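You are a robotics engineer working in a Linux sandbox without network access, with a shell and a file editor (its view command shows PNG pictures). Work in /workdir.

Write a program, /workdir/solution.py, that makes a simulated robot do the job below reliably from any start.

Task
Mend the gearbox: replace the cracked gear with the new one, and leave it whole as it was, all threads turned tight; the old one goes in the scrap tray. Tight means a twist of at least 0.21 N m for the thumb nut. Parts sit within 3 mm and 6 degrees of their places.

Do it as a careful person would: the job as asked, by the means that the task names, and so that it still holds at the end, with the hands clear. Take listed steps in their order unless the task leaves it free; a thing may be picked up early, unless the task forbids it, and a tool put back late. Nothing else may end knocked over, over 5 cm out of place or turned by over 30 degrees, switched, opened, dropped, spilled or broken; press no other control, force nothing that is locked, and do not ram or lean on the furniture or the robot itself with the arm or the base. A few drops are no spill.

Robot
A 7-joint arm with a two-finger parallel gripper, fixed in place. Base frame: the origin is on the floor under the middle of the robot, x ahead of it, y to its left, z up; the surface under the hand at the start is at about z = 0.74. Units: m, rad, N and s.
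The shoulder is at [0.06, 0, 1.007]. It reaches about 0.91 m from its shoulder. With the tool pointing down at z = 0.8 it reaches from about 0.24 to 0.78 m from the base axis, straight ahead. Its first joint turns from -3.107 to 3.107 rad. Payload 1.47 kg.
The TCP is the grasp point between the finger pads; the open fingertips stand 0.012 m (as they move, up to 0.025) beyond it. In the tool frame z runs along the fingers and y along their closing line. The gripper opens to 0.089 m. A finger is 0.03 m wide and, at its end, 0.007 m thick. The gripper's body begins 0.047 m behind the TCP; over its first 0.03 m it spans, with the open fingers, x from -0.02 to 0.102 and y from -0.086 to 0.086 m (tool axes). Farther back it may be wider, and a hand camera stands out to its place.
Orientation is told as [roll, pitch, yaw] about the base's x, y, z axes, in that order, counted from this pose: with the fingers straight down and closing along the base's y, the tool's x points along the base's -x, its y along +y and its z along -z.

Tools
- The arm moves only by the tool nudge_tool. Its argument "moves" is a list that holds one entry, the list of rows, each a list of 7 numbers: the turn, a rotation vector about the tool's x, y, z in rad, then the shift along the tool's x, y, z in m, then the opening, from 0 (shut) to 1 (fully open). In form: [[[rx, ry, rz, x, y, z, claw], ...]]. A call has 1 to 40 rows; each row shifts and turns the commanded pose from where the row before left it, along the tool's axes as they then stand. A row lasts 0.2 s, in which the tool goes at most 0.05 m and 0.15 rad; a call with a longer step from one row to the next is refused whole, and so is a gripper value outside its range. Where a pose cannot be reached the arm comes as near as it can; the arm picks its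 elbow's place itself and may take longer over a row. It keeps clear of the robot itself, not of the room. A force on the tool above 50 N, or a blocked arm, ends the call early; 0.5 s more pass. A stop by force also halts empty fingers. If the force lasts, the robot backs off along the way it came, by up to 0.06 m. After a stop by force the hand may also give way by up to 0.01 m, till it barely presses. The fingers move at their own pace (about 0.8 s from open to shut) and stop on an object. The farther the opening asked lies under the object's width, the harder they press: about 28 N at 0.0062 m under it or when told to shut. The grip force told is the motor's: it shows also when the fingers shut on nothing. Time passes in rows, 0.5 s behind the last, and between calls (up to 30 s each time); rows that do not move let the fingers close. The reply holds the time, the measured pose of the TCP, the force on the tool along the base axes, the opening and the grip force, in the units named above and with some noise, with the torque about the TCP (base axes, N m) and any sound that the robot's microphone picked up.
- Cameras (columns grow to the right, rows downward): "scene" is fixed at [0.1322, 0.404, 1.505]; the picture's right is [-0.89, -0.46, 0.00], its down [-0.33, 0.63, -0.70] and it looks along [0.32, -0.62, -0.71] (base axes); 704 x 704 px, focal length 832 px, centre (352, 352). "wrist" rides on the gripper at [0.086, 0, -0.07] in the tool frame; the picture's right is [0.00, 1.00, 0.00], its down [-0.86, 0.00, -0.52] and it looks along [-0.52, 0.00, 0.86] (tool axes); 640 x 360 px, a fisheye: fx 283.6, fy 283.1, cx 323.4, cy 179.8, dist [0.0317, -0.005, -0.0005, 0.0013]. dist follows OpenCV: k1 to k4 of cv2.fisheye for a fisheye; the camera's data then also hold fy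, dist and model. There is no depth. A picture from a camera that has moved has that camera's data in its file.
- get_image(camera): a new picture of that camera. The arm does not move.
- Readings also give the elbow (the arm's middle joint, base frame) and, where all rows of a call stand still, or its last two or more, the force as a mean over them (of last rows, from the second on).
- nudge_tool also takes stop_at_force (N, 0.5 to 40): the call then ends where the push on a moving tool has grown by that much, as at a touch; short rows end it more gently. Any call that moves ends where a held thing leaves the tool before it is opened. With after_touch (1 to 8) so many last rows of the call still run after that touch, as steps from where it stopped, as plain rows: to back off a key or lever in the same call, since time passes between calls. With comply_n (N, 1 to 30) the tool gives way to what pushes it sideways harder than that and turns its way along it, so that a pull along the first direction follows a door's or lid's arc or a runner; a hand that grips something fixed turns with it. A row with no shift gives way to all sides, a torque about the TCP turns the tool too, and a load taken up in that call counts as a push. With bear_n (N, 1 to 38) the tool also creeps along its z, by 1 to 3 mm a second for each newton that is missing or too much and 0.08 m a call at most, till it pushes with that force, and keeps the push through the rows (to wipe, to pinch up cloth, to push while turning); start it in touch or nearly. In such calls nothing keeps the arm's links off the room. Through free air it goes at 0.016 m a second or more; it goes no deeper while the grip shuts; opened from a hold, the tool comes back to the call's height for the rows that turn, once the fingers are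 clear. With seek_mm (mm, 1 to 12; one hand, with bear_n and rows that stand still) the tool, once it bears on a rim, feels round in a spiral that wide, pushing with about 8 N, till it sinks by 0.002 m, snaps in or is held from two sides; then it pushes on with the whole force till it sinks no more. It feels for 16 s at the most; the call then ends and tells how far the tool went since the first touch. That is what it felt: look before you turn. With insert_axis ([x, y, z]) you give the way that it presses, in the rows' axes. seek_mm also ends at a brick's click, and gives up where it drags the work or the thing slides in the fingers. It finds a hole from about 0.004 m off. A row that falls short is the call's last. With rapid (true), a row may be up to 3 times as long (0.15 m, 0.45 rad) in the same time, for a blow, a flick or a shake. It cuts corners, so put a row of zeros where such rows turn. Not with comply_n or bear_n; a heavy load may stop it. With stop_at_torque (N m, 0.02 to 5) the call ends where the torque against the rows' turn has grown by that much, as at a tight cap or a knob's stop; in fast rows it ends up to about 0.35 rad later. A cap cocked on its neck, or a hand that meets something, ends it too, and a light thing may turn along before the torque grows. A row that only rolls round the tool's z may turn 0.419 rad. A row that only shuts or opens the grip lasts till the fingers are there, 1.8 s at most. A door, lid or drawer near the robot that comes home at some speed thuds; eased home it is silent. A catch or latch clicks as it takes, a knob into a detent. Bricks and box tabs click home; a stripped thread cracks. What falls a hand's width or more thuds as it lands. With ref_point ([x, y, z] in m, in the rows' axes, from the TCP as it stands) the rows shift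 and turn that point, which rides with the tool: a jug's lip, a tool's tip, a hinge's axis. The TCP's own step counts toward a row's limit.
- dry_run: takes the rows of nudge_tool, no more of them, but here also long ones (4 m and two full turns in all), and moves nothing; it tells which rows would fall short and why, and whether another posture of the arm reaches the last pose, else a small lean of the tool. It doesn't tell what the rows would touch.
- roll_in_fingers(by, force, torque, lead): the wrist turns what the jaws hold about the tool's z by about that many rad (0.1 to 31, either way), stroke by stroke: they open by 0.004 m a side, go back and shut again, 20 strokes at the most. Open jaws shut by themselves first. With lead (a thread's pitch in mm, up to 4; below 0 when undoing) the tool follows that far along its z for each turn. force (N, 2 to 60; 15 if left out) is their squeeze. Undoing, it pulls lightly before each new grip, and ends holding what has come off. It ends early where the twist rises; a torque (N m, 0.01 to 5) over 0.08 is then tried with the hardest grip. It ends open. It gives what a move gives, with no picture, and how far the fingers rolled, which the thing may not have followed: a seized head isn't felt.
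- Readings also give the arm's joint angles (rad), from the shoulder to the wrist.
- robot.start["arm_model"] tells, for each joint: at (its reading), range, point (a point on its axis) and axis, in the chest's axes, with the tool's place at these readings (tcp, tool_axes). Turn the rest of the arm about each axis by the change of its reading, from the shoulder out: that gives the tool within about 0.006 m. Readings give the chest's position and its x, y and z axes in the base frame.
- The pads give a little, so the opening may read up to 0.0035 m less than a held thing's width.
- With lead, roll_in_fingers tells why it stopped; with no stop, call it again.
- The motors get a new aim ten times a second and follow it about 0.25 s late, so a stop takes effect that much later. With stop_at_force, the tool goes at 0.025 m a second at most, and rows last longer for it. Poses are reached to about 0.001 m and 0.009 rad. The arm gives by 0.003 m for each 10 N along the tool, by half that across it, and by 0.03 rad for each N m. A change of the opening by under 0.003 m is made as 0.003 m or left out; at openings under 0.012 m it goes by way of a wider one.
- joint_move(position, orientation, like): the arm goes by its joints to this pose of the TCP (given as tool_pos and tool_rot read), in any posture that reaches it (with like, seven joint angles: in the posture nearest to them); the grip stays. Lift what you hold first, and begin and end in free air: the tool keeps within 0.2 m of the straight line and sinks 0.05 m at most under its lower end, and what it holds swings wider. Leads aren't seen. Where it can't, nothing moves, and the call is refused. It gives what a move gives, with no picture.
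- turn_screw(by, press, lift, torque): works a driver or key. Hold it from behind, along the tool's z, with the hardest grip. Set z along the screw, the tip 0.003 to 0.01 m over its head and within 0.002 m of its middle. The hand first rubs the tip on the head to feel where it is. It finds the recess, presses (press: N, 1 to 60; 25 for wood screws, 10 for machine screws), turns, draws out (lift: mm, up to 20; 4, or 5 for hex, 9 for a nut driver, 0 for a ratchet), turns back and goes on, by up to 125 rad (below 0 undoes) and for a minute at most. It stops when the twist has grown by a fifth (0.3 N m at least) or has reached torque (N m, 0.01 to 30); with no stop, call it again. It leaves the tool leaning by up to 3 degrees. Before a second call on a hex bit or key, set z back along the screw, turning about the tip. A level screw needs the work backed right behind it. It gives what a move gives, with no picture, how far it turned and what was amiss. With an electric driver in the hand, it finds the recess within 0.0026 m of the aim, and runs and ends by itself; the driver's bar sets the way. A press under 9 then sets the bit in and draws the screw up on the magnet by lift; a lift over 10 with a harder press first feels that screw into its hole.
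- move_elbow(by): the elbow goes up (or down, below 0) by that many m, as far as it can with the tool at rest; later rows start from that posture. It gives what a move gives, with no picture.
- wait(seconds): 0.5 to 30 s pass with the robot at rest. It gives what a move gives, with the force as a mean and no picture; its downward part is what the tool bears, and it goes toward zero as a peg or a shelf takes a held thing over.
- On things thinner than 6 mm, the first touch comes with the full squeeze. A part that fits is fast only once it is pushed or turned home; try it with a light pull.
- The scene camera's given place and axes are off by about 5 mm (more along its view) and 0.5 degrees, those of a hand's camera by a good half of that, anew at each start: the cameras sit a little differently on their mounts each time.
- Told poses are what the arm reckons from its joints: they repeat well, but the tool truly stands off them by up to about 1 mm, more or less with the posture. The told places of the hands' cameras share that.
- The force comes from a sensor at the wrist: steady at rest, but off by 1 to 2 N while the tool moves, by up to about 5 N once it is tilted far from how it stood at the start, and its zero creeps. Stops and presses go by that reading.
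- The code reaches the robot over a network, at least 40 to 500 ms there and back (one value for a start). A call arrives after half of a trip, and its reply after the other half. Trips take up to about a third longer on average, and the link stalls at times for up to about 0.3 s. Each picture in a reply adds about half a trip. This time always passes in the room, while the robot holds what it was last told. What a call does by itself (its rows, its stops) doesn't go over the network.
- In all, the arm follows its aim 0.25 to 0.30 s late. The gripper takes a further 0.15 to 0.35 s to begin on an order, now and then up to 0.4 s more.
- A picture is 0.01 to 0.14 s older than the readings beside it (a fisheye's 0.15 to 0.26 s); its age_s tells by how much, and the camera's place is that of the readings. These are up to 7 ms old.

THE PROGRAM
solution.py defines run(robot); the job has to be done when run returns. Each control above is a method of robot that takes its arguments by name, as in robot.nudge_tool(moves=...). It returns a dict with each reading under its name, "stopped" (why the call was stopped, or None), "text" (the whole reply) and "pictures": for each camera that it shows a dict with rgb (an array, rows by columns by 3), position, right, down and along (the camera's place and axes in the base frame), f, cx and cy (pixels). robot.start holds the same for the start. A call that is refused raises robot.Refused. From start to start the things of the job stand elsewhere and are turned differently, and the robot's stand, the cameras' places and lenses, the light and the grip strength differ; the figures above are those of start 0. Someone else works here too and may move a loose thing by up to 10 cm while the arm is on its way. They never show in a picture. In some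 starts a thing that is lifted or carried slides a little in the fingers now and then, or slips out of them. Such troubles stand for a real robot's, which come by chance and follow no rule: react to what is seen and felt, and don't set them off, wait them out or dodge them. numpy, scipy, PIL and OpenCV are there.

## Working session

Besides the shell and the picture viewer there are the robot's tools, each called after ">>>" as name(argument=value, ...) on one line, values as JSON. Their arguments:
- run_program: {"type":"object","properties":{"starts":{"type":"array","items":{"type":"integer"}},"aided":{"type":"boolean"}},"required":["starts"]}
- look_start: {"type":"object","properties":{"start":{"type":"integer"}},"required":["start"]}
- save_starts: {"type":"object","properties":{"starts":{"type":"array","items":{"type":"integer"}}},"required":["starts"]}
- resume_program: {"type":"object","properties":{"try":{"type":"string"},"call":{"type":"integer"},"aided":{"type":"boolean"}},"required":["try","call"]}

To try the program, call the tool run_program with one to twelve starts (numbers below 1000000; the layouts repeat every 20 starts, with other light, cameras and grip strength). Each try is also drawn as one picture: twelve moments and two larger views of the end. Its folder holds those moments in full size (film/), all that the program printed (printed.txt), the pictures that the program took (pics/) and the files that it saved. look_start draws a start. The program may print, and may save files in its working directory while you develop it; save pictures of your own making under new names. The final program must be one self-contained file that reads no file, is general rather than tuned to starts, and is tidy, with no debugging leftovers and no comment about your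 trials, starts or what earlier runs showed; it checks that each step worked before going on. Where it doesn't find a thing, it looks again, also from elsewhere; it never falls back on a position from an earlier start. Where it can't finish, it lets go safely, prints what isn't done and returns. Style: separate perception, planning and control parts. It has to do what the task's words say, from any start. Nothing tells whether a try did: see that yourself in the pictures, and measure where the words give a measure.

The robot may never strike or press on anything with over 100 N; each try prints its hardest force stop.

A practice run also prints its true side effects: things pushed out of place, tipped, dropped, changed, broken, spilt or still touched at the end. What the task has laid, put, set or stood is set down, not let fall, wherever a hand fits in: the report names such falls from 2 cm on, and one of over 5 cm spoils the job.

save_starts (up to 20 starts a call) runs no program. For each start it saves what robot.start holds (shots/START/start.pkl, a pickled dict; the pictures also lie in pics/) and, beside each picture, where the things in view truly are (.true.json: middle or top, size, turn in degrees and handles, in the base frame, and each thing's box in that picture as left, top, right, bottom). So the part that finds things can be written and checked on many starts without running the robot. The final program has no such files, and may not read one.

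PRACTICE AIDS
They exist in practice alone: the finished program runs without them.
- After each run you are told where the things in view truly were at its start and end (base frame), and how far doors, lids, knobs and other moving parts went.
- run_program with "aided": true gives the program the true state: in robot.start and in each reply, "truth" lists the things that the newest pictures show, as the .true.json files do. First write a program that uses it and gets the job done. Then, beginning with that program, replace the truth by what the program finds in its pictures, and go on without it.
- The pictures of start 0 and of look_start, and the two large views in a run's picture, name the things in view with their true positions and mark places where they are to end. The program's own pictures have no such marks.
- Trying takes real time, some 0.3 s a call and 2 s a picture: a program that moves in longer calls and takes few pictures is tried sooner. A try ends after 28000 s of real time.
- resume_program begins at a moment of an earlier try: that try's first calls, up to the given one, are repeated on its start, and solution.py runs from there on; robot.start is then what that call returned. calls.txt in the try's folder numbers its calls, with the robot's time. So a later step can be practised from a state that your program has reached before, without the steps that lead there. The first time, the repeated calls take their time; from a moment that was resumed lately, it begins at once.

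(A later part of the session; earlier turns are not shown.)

```bash
cd /workdir; cat src/e_job.py; cat dev/trace.py; cat dev/build.sh; cat dev/sol.py dev/pics.py
```

```text
# ======================================================================================
# The job
# ======================================================================================

TIGHT = 0.33                # N m, with a margin over what is asked
TRIES = 5


class Job:
    def __init__(self, robot):
        self.arm = Arm(robot)
        self.eyes = Eyes(robot, self.arm)
        self.nuts = [Part("nut at the green gear", NUT, -STUD_STATION, mounted=True),
                     Part("nut at the new gear", NUT, STUD_STATION, mounted=True)]
        self.cover = Part("cover", COVER, 0.0, mounted=True)
        self.green = Part("green gear", GREEN, -SHAFT_PITCH, mounted=True)
        self.blue = Part("blue gear", BLUE, 0.0, mounted=True)
        self.cracked = Part("cracked gear", CRACKED, SHAFT_PITCH, mounted=True)
        self.new = Part("new gear", NEW, SHAFT_PITCH)
        self.tray = Part("scrap tray", TRAY)
        self.parts = [*self.nuts, self.cover, self.green, self.blue, self.cracked, self.new, self.tray]
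        self.table = NOMINAL_TABLE
        self.layout = None
        self.held = None            # the part in the hand
        self.in_hand = None         # its pose in the tool frame

    def steps(self):
        """The whole job: what each step is called, its method, and the part it is about."""
        return ([("survey the table", self.survey, None)]
                + [(f"take off the {p.name}", self.lay_aside, p) for p in (*self.nuts, self.cover, self.green, self.blue)]
                + [("put the cracked gear in the tray", self.scrap, self.cracked)]
                + [(f"fit the {p.name}", self.fit_gear, p) for p in (self.new, self.blue, self.green)]
                + [("fit the cover", self.fit_cover, self.cover)]
                + [(f"screw on the {p.name}", self.fit_nut, p) for p in self.nuts])

    def run(self):
        steps = self.steps()
        for number, (name, method, part) in enumerate(steps):
            if not self.attempt(name, method, part):
                print("Not done:", "; ".join(step[0] for step in steps[number:]))
                break
        else:
            print("The gearbox is mended.")
        self.arm.rise_to(self.table + 0.25)

    def attempt(self, name, method, part):
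        tries = TRIES
        while tries > 0:
            try:
                method(part)
                return True
            except Trouble as trouble:
                print(f"Trouble at '{name}': {trouble}")
                tries -= 0.4 if isinstance(trouble, Slipped) else 1
                self.recover()
        return False

    def recover(self):
        """Get the hand empty and up."""
        part = self.held
        if part is not None and self.arm.held_width is not None:
            try:
                self.park(part)
                return
            except Trouble as trouble:
                print(f"Trouble in laying down the {part.name}: {trouble}")
        if part is not None:
            part.pose = Pose.upright([*self.arm.tool.pos[:2], self.table], part.pose.yaw)
        self.held = None
        self.arm.set_opening(max(self.arm.opening, open_width(NUT)))
        self.arm.rise_to(self.travel_height())

    # ------------------------------------------------------------ getting about

    def travel_height(self):
        below = FINGERTIP if self.held is None else self.held.kind.grip_height
        return self.table + HEADROOM + below

    def hover(self, place, yaw, z=None):
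        """Go over a place, by way of the height at which nothing is in the way."""
        self.arm.rise_to(self.travel_height())
        self.arm.move([place[0], place[1], self.travel_height() if z is None else z], yaw)

    def box_yaw(self, place):
        """The yaw at which the fingers close across the box, the nearer way round."""
        choices = [self.layout.box.yaw, self.layout.box.yaw + np.pi]
        return min(choices, key=lambda yaw: (not self.arm.can_face(place, yaw), abs(wrap(yaw - self.arm.yaw))))

    def overview(self, place, yaw):
        """A picture from high up, with the place near its middle."""
        self.arm.rise_to(self.table + 0.2)
        pos = np.array([place[0], place[1], self.table + 0.31]) + 0.06 * hand_axes(yaw)[:, 0]
        pos[:2] *= np.clip(np.linalg.norm(pos[:2]), 0.32, 0.62) / np.linalg.norm(pos[:2])
        self.arm.rise_to(pos[2])
        self.arm.move(pos, yaw)
        return self.eyes.wrist()

    # ------------------------------------------------------------ the survey

    def survey(self, _):
        box, views = self.find_box()
        box = self.calibrate_on_nuts(box, views)
        views = [view.remounted(self.eyes.mount) for view in views]
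        for part in (self.new, self.tray):
            found = [pose for view in views for pose in find_all(view, part.kind, self.table, box.pos, 0.42)]
            part.pose = found[0] if found else self.search(part, box.pos)
        self.layout = Layout(box, TableMap(views, box), self.parts)
        for part in self.parts:
            if part.mounted:
                part.pose = self.layout.seat(part)
        for part in (self.cover, self.green, self.blue, *self.nuts):
            self.layout.choose_spot(part)

    def find_box(self):
        """The gearbox's rough frame, and pictures of the table round it from three sides."""
        for view in self.first_looks():
            guess = find_gearbox(view, self.table)
            if guess is None:
                continue
            turns = (1.4, 0.0, -1.4) if self.arm.wrist < 0 else (-1.4, 0.0, 1.4)
            views = [self.overview(guess.pos, bearing(guess.pos) + np.pi + 1.4 * turn) for turn in turns]
            boxes = [box for box in (find_gearbox(view, self.table) for view in views)
                     if box is not None and flat_distance(box.pos, guess.pos) < 0.05]
            if boxes:
                return Pose(np.mean([box.pos for box in boxes], 0), boxes[0].axes), views
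        raise Trouble("the gearbox is nowhere to be seen")

    def first_looks(self):
        yield self.eyes.scene()
        yield self.eyes.wrist()
        for way in (0.0, 0.7, -0.7):
            yield self.overview(0.5 * turn_about(Z, way)[:, 0], way + 1.0)

    def calibrate_on_nuts(self, box, views):
        """Look at both nuts from all round and touch one; this fixes the box and the camera."""
        studs = box.place([[nut.station, 0, 0] for nut in self.nuts])[:, :2]
        views = list(views)
        for stud, over in ((1, 0.085), (0, 0.05)):
            place = [*studs[stud], self.table + NUT.seat + NUT.height + over]
            sense = 1 if self.arm.wrist > 0 else -1
            for wrist in (2.1 * sense, 0.0, -2.1 * sense):
                self.arm.move(place, self.arm.yaw + self.arm.wrist_at(place, self.arm.yaw) - wrist)
                views.append(self.eyes.wrist())
            self.arm.rise_to(self.travel_height())
        studs = self.solve_mount(views, studs, (0.016, 0.004))
        self.feel_height(studs[0])
        studs = self.solve_mount(views, studs, (0.008, 0.002))
        way = studs[1] - studs[0]
        return Pose.upright([*studs.mean(0), self.table], np.arctan2(way[1], way[0]))

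    def solve_mount(self, views, studs, slacks):
        for slack in slacks:
            sightings = []
            for view in (view.remounted(self.eyes.mount) for view in views):
                for number, stud in enumerate(studs):
                    nut = measure(view, NUT, Pose.upright([*stud, self.table + NUT.seat]), slack)
                    if nut is not None:
                        sightings.append((view.picture, number, view.camera.project(nut.place(NUT.height * Z))))
            if min(sum(s[1] == number for s in sightings) for number in (0, 1)) < 3:
                raise Trouble("the nuts do not show well enough")
            mount, studs, error = calibrate(sightings, studs, self.table + NUT.seat + NUT.height)
            self.eyes.mount = mount
        if error > 1.0:
            raise Trouble("the pictures of the nuts do not agree")
        return studs

    def feel_height(self, stud):
        """Touch a nut's top with the shut fingers; the table lies a known way under it."""
        touch = self.table + NUT.seat + NUT.height + FINGERTIP
        self.arm.set_opening(0.0)
        self.arm.move([*stud, touch + 0.018])
        for force, step in ((4.0, 0.002), (2.5, 0.001)):
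            if not self.arm.feel_down(self.arm.height - 0.034, -np.inf, force, step):
                raise Trouble("the fingers found no nut to touch")
            felt = self.arm.height
            self.arm.slide(0.004)
        self.table += felt - touch
        self.arm.rise_to(self.travel_height())

    # ------------------------------------------------------------ finding loose things

    def spot(self, view, part, near, reach):
        """The part's pose on the table if this picture shows it, leaving out its twin."""
        twins = [p for p in self.parts if p is not part and p.kind is part.kind and p.pose is not None]
        for pose in find_all(view, part.kind, self.table, near, reach):
            if all(flat_distance(pose.pos, twin.pose.pos) > 0.015 for twin in twins):
                if part.pose is not None and abs(wrap(pose.yaw - part.pose.yaw)) > np.pi / 2:
                    pose = Pose.upright(pose.pos, pose.yaw + np.pi)
                return pose
        return None

    def search(self, part, near):
        """Look for a part from above and from several sides."""
        for shift, side in (((0, 0), 1), ((0, 0), -1), ((0, 0.2), 1), ((0, -0.2), -1), ((-0.1, 0), 0)):
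            place = np.array(near[:2]) + turn_about(Z, bearing(near))[:2, :2] @ shift
            view = self.overview(place, bearing(place) + np.pi + 1.6 * side)
            pose = self.spot(view, part, near, 0.45)
            if pose is not None:
                return pose
        raise Trouble(f"the {part.name} is nowhere to be seen")

    def sight(self, part):
        """Bring the part's pose up to date. True if it still stands where it was thought to."""
        view, before = self.eyes.wrist(), part.pose
        part.pose = (measure(view, part.kind, before, 0.005) or self.spot(view, part, before.pos, 0.16)
                     or self.search(part, before.pos))
        return (flat_distance(part.pose.pos, before.pos) < 0.006 and abs(wrap(part.pose.yaw - before.yaw)) < 0.1
                and flat_distance(self.arm.tool.pos, view.tool.pos) + abs(self.arm.height - view.tool.pos[2]) < 0.003)

    # ------------------------------------------------------------ taking and laying down

    def close_on(self, part):
        """Sink round a part from just above it, and grip it."""
        arm, kind = self.arm, part.kind
        z = part.pose.pos[2] + kind.grip_height
        if arm.feel_down(z, z + 0.002, 6.0, 0.004) and arm.height > z + 0.002:
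            raise Trouble(f"the fingers met something on the way to the {part.name}")
        if abs(arm.height - z) > 0.0006:
            arm.slide(z - arm.height)
        arm.grip(kind.width)
        self.held, part.mounted = part, False
        offset = arm.tool.local(part.pose.pos) * [1, 0, 1]
        flipped = abs(wrap(part.pose.yaw - arm.yaw)) > np.pi / 2
        self.in_hand = Pose(offset, hand_axes(0.0).T @ turn_about(Z, np.pi * flipped))

    def come_over(self, part, yaw):
        """Bring the open fingers just above a part."""
        kind = part.kind
        z = part.pose.pos[2] + kind.height + FINGERTIP + 0.008
        if part.mounted:
            z = max(z, self.table + SHAFT_TOP + FINGERTIP + 0.004)
        if self.arm.feel_down(z, z + 0.003, 6.0, 0.005) and self.arm.height > z + 0.003:
            raise Trouble(f"the hand met something above the {part.name}")
        self.arm.align(part.pose.pos, yaw=yaw if kind is COVER else None)

    def pick_up(self, part):
        """Take a part from the table, following it if it has been moved."""
        arm = self.arm
        arm.set_opening(open_width(part.kind))
        for _ in range(6):
            liked = part.pose.yaw if part.kind is COVER else self.layout.box.yaw
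            yaw = self.layout.hand_yaw(part, part.pose, arm.can_face, liked)
            self.hover(part.pose.pos, yaw)
            if not self.sight(part):
                continue
            self.come_over(part, part.pose.yaw + np.pi * np.round(wrap(yaw - part.pose.yaw) / np.pi))
            if not self.sight(part):
                continue
            square = part.pose.yaw + np.pi * np.round(wrap(yaw - part.pose.yaw) / np.pi)
            arm.align(part.pose.pos, yaw=square if part.kind is COVER else None)
            self.close_on(part)
            self.layout.spots.pop(part, None)
            arm.rise_to(self.travel_height())
            return
        raise Trouble(f"the {part.name} could not be pinned down")

    def take_off(self, part):
        """Lift a gear or the cover off the box."""
        arm = self.arm
        arm.set_opening(open_width(part.kind))
        yaw = self.box_yaw(part.pose.pos)
        self.hover(part.pose.pos, yaw)
        if part.kind is not COVER and not self.is_seated(part):
            raise Trouble(f"the {part.name} does not show on its shaft")
        self.come_over(part, yaw)
        self.close_on(part)
        top = self.table + (STUD_TOP if part.kind is COVER else SHAFT_TOP) + part.kind.grip_height + 0.004
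        for _ in range(3):
            if not arm.slide(top - arm.height, 0.005, stop_at_force=10):
                arm.rise_to(self.travel_height())
                return
        self.held, part.mounted = None, True
        raise Trouble(f"the {part.name} sticks")

    def set_down(self, part, floor):
        """Lower what is held till it stands. False if it meets something higher than the floor."""
        arm = self.arm
        z = floor + self.in_hand.pos[2]
        if not arm.feel_down(z + 0.012, z + 0.012, 5.0, 0.005):
            arm.feel_down(z - 0.008, z + 0.002, 3.0)
        return arm.height < z + 0.004

    def let_go(self, part):
        part.pose = Pose.upright(self.arm.tool.place(self.in_hand.pos), self.arm.tool.compose(self.in_hand).yaw)
        self.held = None
        self.arm.set_opening(open_width(part.kind))
        self.arm.slide(0.025, 0.01)
        self.arm.rise_to(self.travel_height())

    def park(self, part):
        """Lay the held part on a bare spot."""
        arm, layout = self.arm, self.layout
        for _ in range(4):
            spot = layout.spots.get(part) or layout.choose_spot(part)
            self.hover(spot.pos, layout.hand_yaw(part, spot, arm.can_face, arm.yaw))
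            if self.set_down(part, self.table):
                self.let_go(part)
                part.pose = Pose.upright([*part.pose.pos[:2], self.table], part.pose.yaw)
                del layout.spots[part]
                return
            layout.rule_out(layout.spots.pop(part), part.kind)
        raise Trouble(f"no bare spot was found for the {part.name}")

    def lay_aside(self, part):
        if part.mounted:
            self.unscrew(part) if part.kind is NUT else self.take_off(part)
            self.park(part)
        self.sight(part)

    def scrap(self, gear):
        arm, tray = self.arm, self.tray
        self.take_off(gear) if gear.mounted else self.pick_up(gear)
        for _ in range(4):
            yaw = self.layout.hand_yaw(gear, Pose(tray.pose.pos + TRAY_FLOOR * Z), arm.can_face, arm.yaw)
            self.hover(tray.pose.pos - 0.04 * hand_axes(yaw)[:, 0], yaw, self.travel_height() + 0.03)
            if not self.sight(tray):
                continue
            self.hover(tray.pose.pos, yaw)
            if self.set_down(gear, self.table + TRAY_FLOOR):
                break
        else:
            raise Trouble("the tray could not be pinned down")
        self.let_go(gear)
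        self.hover(arm.tool.pos, yaw, self.table + 0.19)
        self.sight(tray)
        if distance_to(TRAY, tray.pose, gear.pose.pos) > -CRACKED.radius + 0.005:
            gear.pose = Pose.upright([*gear.pose.pos[:2], self.table])
            raise Trouble("the cracked gear is not in the tray")

    # ------------------------------------------------------------ putting together

    def is_seated(self, part):
        """Whether a picture shows a gear or a nut fully down in its place."""
        seat = self.layout.seat(part)
        pose, scores = fit_pose(self.eyes.wrist(), patterns_of(part.kind)[:1], seat, [0.012 * Z])
        return scores[0] > 0.5 and abs(pose.pos[2] - seat.pos[2]) < 0.003

    def check_hold(self, part):
        """Measure where the part sits between the fingers; trouble if it has slid."""
        view = self.eyes.wrist()
        patterns = patterns_of(part.kind)[:1] if part.kind is NUT else patterns_of(part.kind)
        pose, scores = fit_pose(view, patterns, view.tool.compose(self.in_hand), [0.006 * view.tool.axes[:, 0]])
        seen = view.tool.relative(pose)
        if max(scores[:1] + scores[2:5] * (part.kind is COVER)) < 0.5 or abs(seen.pos[0] - self.in_hand.pos[0]) > 0.0015:
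            raise Trouble(f"the {part.name} has slid in the fingers")
        self.in_hand = Pose((seen.pos + self.in_hand.pos) / 2, self.in_hand.axes)

    def offer(self, part, yaw, over):
        """Hold the part exactly over its seat, with its foot just above the given height."""
        seat = self.layout.seat(part)
        self.hover(seat.pos, yaw)
        self.arm.move([*seat.pos[:2], self.table + over + 0.006 + self.in_hand.pos[2]])
        self.check_hold(part)
        self.arm.align(seat.pos, self.in_hand.pos, yaw if part.kind is COVER else None, 0.0005)
        return seat.pos[2] + self.in_hand.pos[2]

    def leave_mounted(self, part):
        self.let_go(part)
        part.mounted, part.pose = True, self.layout.seat(part)

    def fit_gear(self, gear):
        arm = self.arm
        self.take_off(gear) if gear.mounted else self.pick_up(gear)
        home = self.offer(gear, self.box_yaw(self.layout.seat(gear).pos), SHAFT_TOP)
        on_shaft = self.table + SHAFT_TOP + self.in_hand.pos[2]
        for _ in range(10):
            arm.feel_down(home - 0.004, home + 0.002)
            if arm.height < home + 0.002:
                break
            if arm.height > on_shaft - 0.004:
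                self.check_hold(gear)
                arm.feel_for_hole()
            else:
                arm.slide(0.003)
                arm.roll(0.3 * 2 * np.pi / TEETH)
        else:
            raise Trouble(f"the {gear.name} does not go home")
        self.leave_mounted(gear)
        if not self.is_seated(gear):
            raise Trouble(f"the {gear.name} does not show in its place")

    def fit_cover(self, cover):
        arm = self.arm
        self.pick_up(cover)
        yaw = self.layout.box.yaw + np.pi * (self.in_hand.axes[0, 0] > 0)
        home = self.offer(cover, yaw, STUD_TOP)
        seat = self.layout.seat(cover)
        for along in (0, 0.0012, -0.0012, 0.0024, -0.0024):
            arm.align(seat.place(along * X), self.in_hand.pos, yaw)
            arm.feel_down(home - 0.004, home + 0.002)
            if arm.height < home + 0.002:
                self.leave_mounted(cover)
                return
            arm.slide(0.003)
        raise Trouble("the cover does not go home")

    # ------------------------------------------------------------ the threads

    def comes_away(self, unloaded):
        """Pull lightly on the held nut. If the thread still holds it, ease off again."""
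        self.arm.slide(0.0025, rest=3)
        if self.arm.lift_force < unloaded - 3.0:
            self.arm.slide(-0.0025)
            return False
        return not self.arm.slide(0.008, 0.002, stop_at_force=8)

    def rewind(self, nut, wrist, z):
        """Open round the nut and turn the hand back for the next stroke."""
        arm = self.arm
        self.held = None
        arm.set_opening(open_width(NUT))
        arm.roll(wrist - arm.wrist, sink=arm.height - z, rest=2)
        arm.align(self.layout.seat(nut).pos, FINGERTIP / 2 * Z)

    def unscrew(self, nut):
        arm, seat = self.arm, self.layout.seat(nut)
        arm.set_opening(open_width(NUT))
        self.hover(seat.pos, None)
        arm.roll(WRIST_LIMIT - arm.wrist, rest=2)
        unloaded, risen = arm.lift_force, nut.pose.pos[2] - seat.pos[2]
        self.come_over(nut, None)
        for _ in range(12):
            self.close_on(nut)
            self.held, nut.mounted = None, True
            turn = WRIST_LIMIT + arm.wrist
            arm.roll(-turn, sink=-turn * THREAD_PITCH / (2 * np.pi))
            risen = min(risen + turn * THREAD_PITCH / (2 * np.pi), 0.0085)
            nut.pose = Pose(seat.pos + risen * Z, seat.axes)
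            if risen > 0.005 and self.comes_away(unloaded):
                self.held, nut.mounted = nut, False
                arm.rise_to(self.travel_height())
                return
            self.rewind(nut, WRIST_LIMIT, seat.pos[2] + risen + NUT.grip_height)
        raise Trouble(f"the {nut.name} does not come off")

    def start_thread(self, nut):
        """Set the nut on its stud and turn it till the thread holds it."""
        arm = self.arm
        self.pick_up(nut)
        self.hover(self.layout.seat(nut).pos, None)
        for _ in range(3):
            arm.roll(-WRIST_LIMIT - arm.wrist, rest=2)
            unloaded = arm.lift_force
            home = self.offer(nut, None, STUD_TOP)
            arm.feel_down(home + 0.003, home + 0.009)
            if arm.height > home + 0.0105:
                arm.feel_for_hole()
            arm.roll(WRIST_LIMIT - arm.wrist, pace=0.3, bear_n=4, stop_at_torque=0.15)
            risen = arm.height - home
            if not self.comes_away(unloaded):
                self.held, nut.mounted = None, True
                nut.pose = Pose(self.layout.seat(nut).pos + risen * Z)
                return
        raise Trouble(f"the thread of the {nut.name} does not catch")

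    def fit_nut(self, nut):
        arm, seat = self.arm, self.layout.seat(nut)
        if nut.mounted:
            arm.set_opening(open_width(NUT))
            self.hover(seat.pos, None)
            self.come_over(nut, None)
        else:
            self.start_thread(nut)
        risen = nut.pose.pos[2] - seat.pos[2]
        for _ in range(12):
            self.rewind(nut, -WRIST_LIMIT, seat.pos[2] + risen + NUT.grip_height)
            arm.grip(NUT.width)
            before, turn = arm.wrist, WRIST_LIMIT - arm.wrist
            stopped = arm.roll(turn, sink=turn * THREAD_PITCH / (2 * np.pi),
                               pace=0.4 if risen > 0.0025 else 0.25, stop_at_torque=0.12)
            risen = max(risen - (arm.wrist - before) * THREAD_PITCH / (2 * np.pi), 0.0)
            nut.pose = Pose(seat.pos + risen * Z)
            if stopped:
                break
        self.rewind(nut, -0.5, seat.pos[2] + NUT.grip_height)
        tight = any(arm.tighten(TIGHT) for _ in range(4))
        arm.set_opening(open_width(NUT))
        arm.slide(0.02, 0.01)
        self.hover(seat.pos, None)
        if not tight or not self.is_seated(nut):
            raise Trouble(f"the {nut.name} is not down tight")
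        nut.pose = seat


def run(robot):
    Job(robot).run()


# ---- development tracing (not part of the final file)
import pickle as _pk, functools as _ft, traceback as _tb
_T=dict(f=None,depth=0,log=[],n=0,last=None)
def _w(s): _T['f'].write('  '*_T['depth']+s+'\n'); _T['f'].flush()
def _fmt(x):
    if isinstance(x,Part): return x.name
    if isinstance(x,Kind): return x.shape
    if isinstance(x,Pose): return 'P(%s %.3f t%.1f)'%(np.round(x.pos*1e3,1).tolist(),x.yaw,np.degrees(np.arccos(min(1,abs(x.axes[2,2])))))
    if isinstance(x,(float,np.floating)): return '%.4f'%x
    if isinstance(x,np.ndarray): return str(np.round(x,4).tolist()) if x.size<10 else 'arr'
    if isinstance(x,(list,tuple)): return '['+', '.join(_fmt(i) for i in x)+']' if len(x)<8 else 'list%d'%len(x)
    if x is None or isinstance(x,(bool,int,str,np.bool_)): return str(x)
    return type(x).__name__
def _wrap(fn,name,skip,quiet=False):
    @_ft.wraps(fn)
    def g(*a,**k):
        if quiet:
            r=fn(*a,**k); _w('. %s(%s) -> %s'%(name,', '.join(_fmt(x) for x in a[skip:]),_fmt(r))); return r
        _w('> %s(%s)'%(name,', '.join(_fmt(x) for x in a[skip:]))); _T['depth']+=1
        try: r=fn(*a,**k)
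        except Exception as e: _w('!! %r'%e); raise
        finally: _T['depth']-=1
        if r is not None: _w('< %s %s'%(name,_fmt(r)))
        return r
    return g
for _n,_f in list(vars(Job).items()):
    if callable(_f) and _n not in('__init__','travel_height','steps','run','box_yaw','first_looks','hover'): setattr(Job,_n,_wrap(_f,_n,1))
for _n in ('fit_pose','calibrate','find_gearbox'): globals()[_n]=_wrap(globals()[_n],_n,2 if _n!='calibrate' else 3,True)
Layout.choose_spot=_wrap(Layout.choose_spot,'choose_spot',1,True)
class _Spy:
    def __init__(s,r): s.r=r; s.start=r.start; s.Refused=r.Refused; _T['last']=r.start
    def __getattr__(s,name):
        def call(**k):
            r=getattr(s.r,name)(**k); _T['n']+=1
            if name=='get_image':
                L=_T['last']; job=_T.get('job'); p=dict(r['pictures'][k['camera']])
                _T['log'].append(dict(tag=str(_T['n']),cam=k['camera'],pic=p,pos=L.get('tool_pos'),rot=L.get('tool_rot'),w=L.get('grip_width'),truth=r.get('truth'),mount=job and job.eyes.mount,tic=job and job.eyes.tcp_in_camera,table=job and job.table,held=job and job.held and job.held.name,in_hand=job and job.in_hand and (job.in_hand.pos,job.in_hand.axes)))
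                h=''
                if job and job.held and r.get('truth'):
                    tr=r['truth']; tr=tr['things'] if isinstance(tr,dict) else tr
                    tl=job.arm.tool
                    c=[t for t in tr if 'centre' in t and flat_distance(t['centre'],tl.pos)<0.02 and abs(t['centre'][2]-tl.pos[2])<0.06]
                    h=' TRUE '+' '.join('%s %s tilt %s'%(t['name'],np.round(tl.local(t['centre'])*1e3,1),t['tilt']) for t in c)
                _w('#%d PIC %d %s%s'%(_T['n'],len(_T['log'])-1,k['camera'],h))
            else:
                _T['last']=r
                o={a:b for a,b in k.items() if a!='moves'}
                m=np.array(k['moves'][0]) if 'moves' in k else None
                extra=[l for l in r['text'].split('\n') if not l.startswith(('clock','tool_','ft_','grip','joint','elbow','chest','mean force','stopped in'))]
                _w('#%d %s %s t%.0f p%s r%s F%s Tz%s w%.4f q%s %s %s'%(_T['n'],name if m is None else '%dr'%len(m),o or '',r['clock'],np.round(np.array(r['tool_pos'])*1e3,1).tolist(),r['tool_rot'],r.get('mean force',r['ft_force']),r['ft_torque'][2],r['grip_width'],' '.join('%.1f'%q for q in r['joint angles']),(r['stopped'] or '')[:110],extra or ''))
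            return r
        return call
def run(robot):
    _T['f']=open('trace.txt','w')
    try:
        job=Job(_Spy(robot)); _T['job']=job; job.run()
    except Exception: _w(_tb.format_exc()); print(_tb.format_exc()[-600:])
    finally:
        print('clock',_T['last']['clock'],'calls',_T['n'],'pics',len(_T['log']))
        for e in _T['log']: e['pic']['rgb']=cv2.imencode('.png',e['pic']['rgb'])[1]
        _pk.dump(_T['log'],open('log.pkl','wb'))
#!/bin/bash
cd /workdir
if [ "$1" = clean ]; then cat src/[a-e]_*.py > solution.py; else cat src/[a-e]_*.py dev/trace.py "$@" > solution.py; fi
python -c "import ast;ast.parse(open('solution.py').read())" && wc -l solution.py
import sys,glob,pickle,json,time
exec(''.join(open(f).read() for f in sorted(glob.glob('/workdir/src/[a-e]_*.py'))))
np.set_printoptions(precision=2,suppress=True,linewidth=200)
def things(tr,name):
    T=tr['things'] if isinstance(tr,dict) else tr
    return [t for t in T if t['name']==name and 'centre' in t]
def log(r):
    L=pickle.load(open(f'/workdir/runs/{r}/log.pkl','rb'))
    return L
def rgb_of(e):
    a=e['pic']['rgb']
    return cv2.imdecode(a,1) if a.ndim<3 else a
def tool_of(pos,rot): return Pose(np.array(pos,float),Rotation.from_euler('xyz',rot).as_matrix()@np.diag([-1.,1,-1]))
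def view_of(e,mount=None):
    p={**e['pic'],'rgb':rgb_of(e)}
    if e['cam']!='wrist': return View(p)
    tool=tool_of(e['pos'],e['rot'])
    if e.get('tic') is not None: p['position']=tool.pos-Camera(p).pose.axes@e['tic']
    if mount is None: mount=e['mount'] if e.get('mount') is not None else np.zeros(6)
    return View(p,mount,tool,e['w'])
def foot(t): return np.array([*t['centre'][:2],t['foot_top_z'][0]])
def sheet(ims,path,cols=2,scale=1.0):
    ims=[cv2.resize(i,None,fx=scale,fy=scale,interpolation=cv2.INTER_CUBIC) for i in ims]
    h=max(i.shape[0] for i in ims); w=max(i.shape[1] for i in ims)
    rows=(len(ims)+cols-1)//cols; out=np.zeros((rows*h,cols*w,3),np.uint8)
    for k,i in enumerate(ims): out[k//cols*h:k//cols*h+i.shape[0],k%cols*w:k%cols*w+i.shape[1]]=i
    cv2.imwrite(path,out[...,::-1])
exec(open('/workdir/dev/sol.py').read())
# usage: pics.py run:idx,idx run:idx ...
ims=[]
for a in sys.argv[1:]:
    r,ii=a.split(':'); L=log(r)
    for i in ii.split(','):
        im=rgb_of(L[int(i)]).copy()
        if im.shape[0]>400: im=cv2.resize(im,(360,360),interpolation=cv2.INTER_AREA)
        cv2.putText(im,f'{r}:{i}',(4,14),0,0.5,(255,255,0),1); ims.append(im)
sheet(ims,'/tmp/p.png',2)
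```

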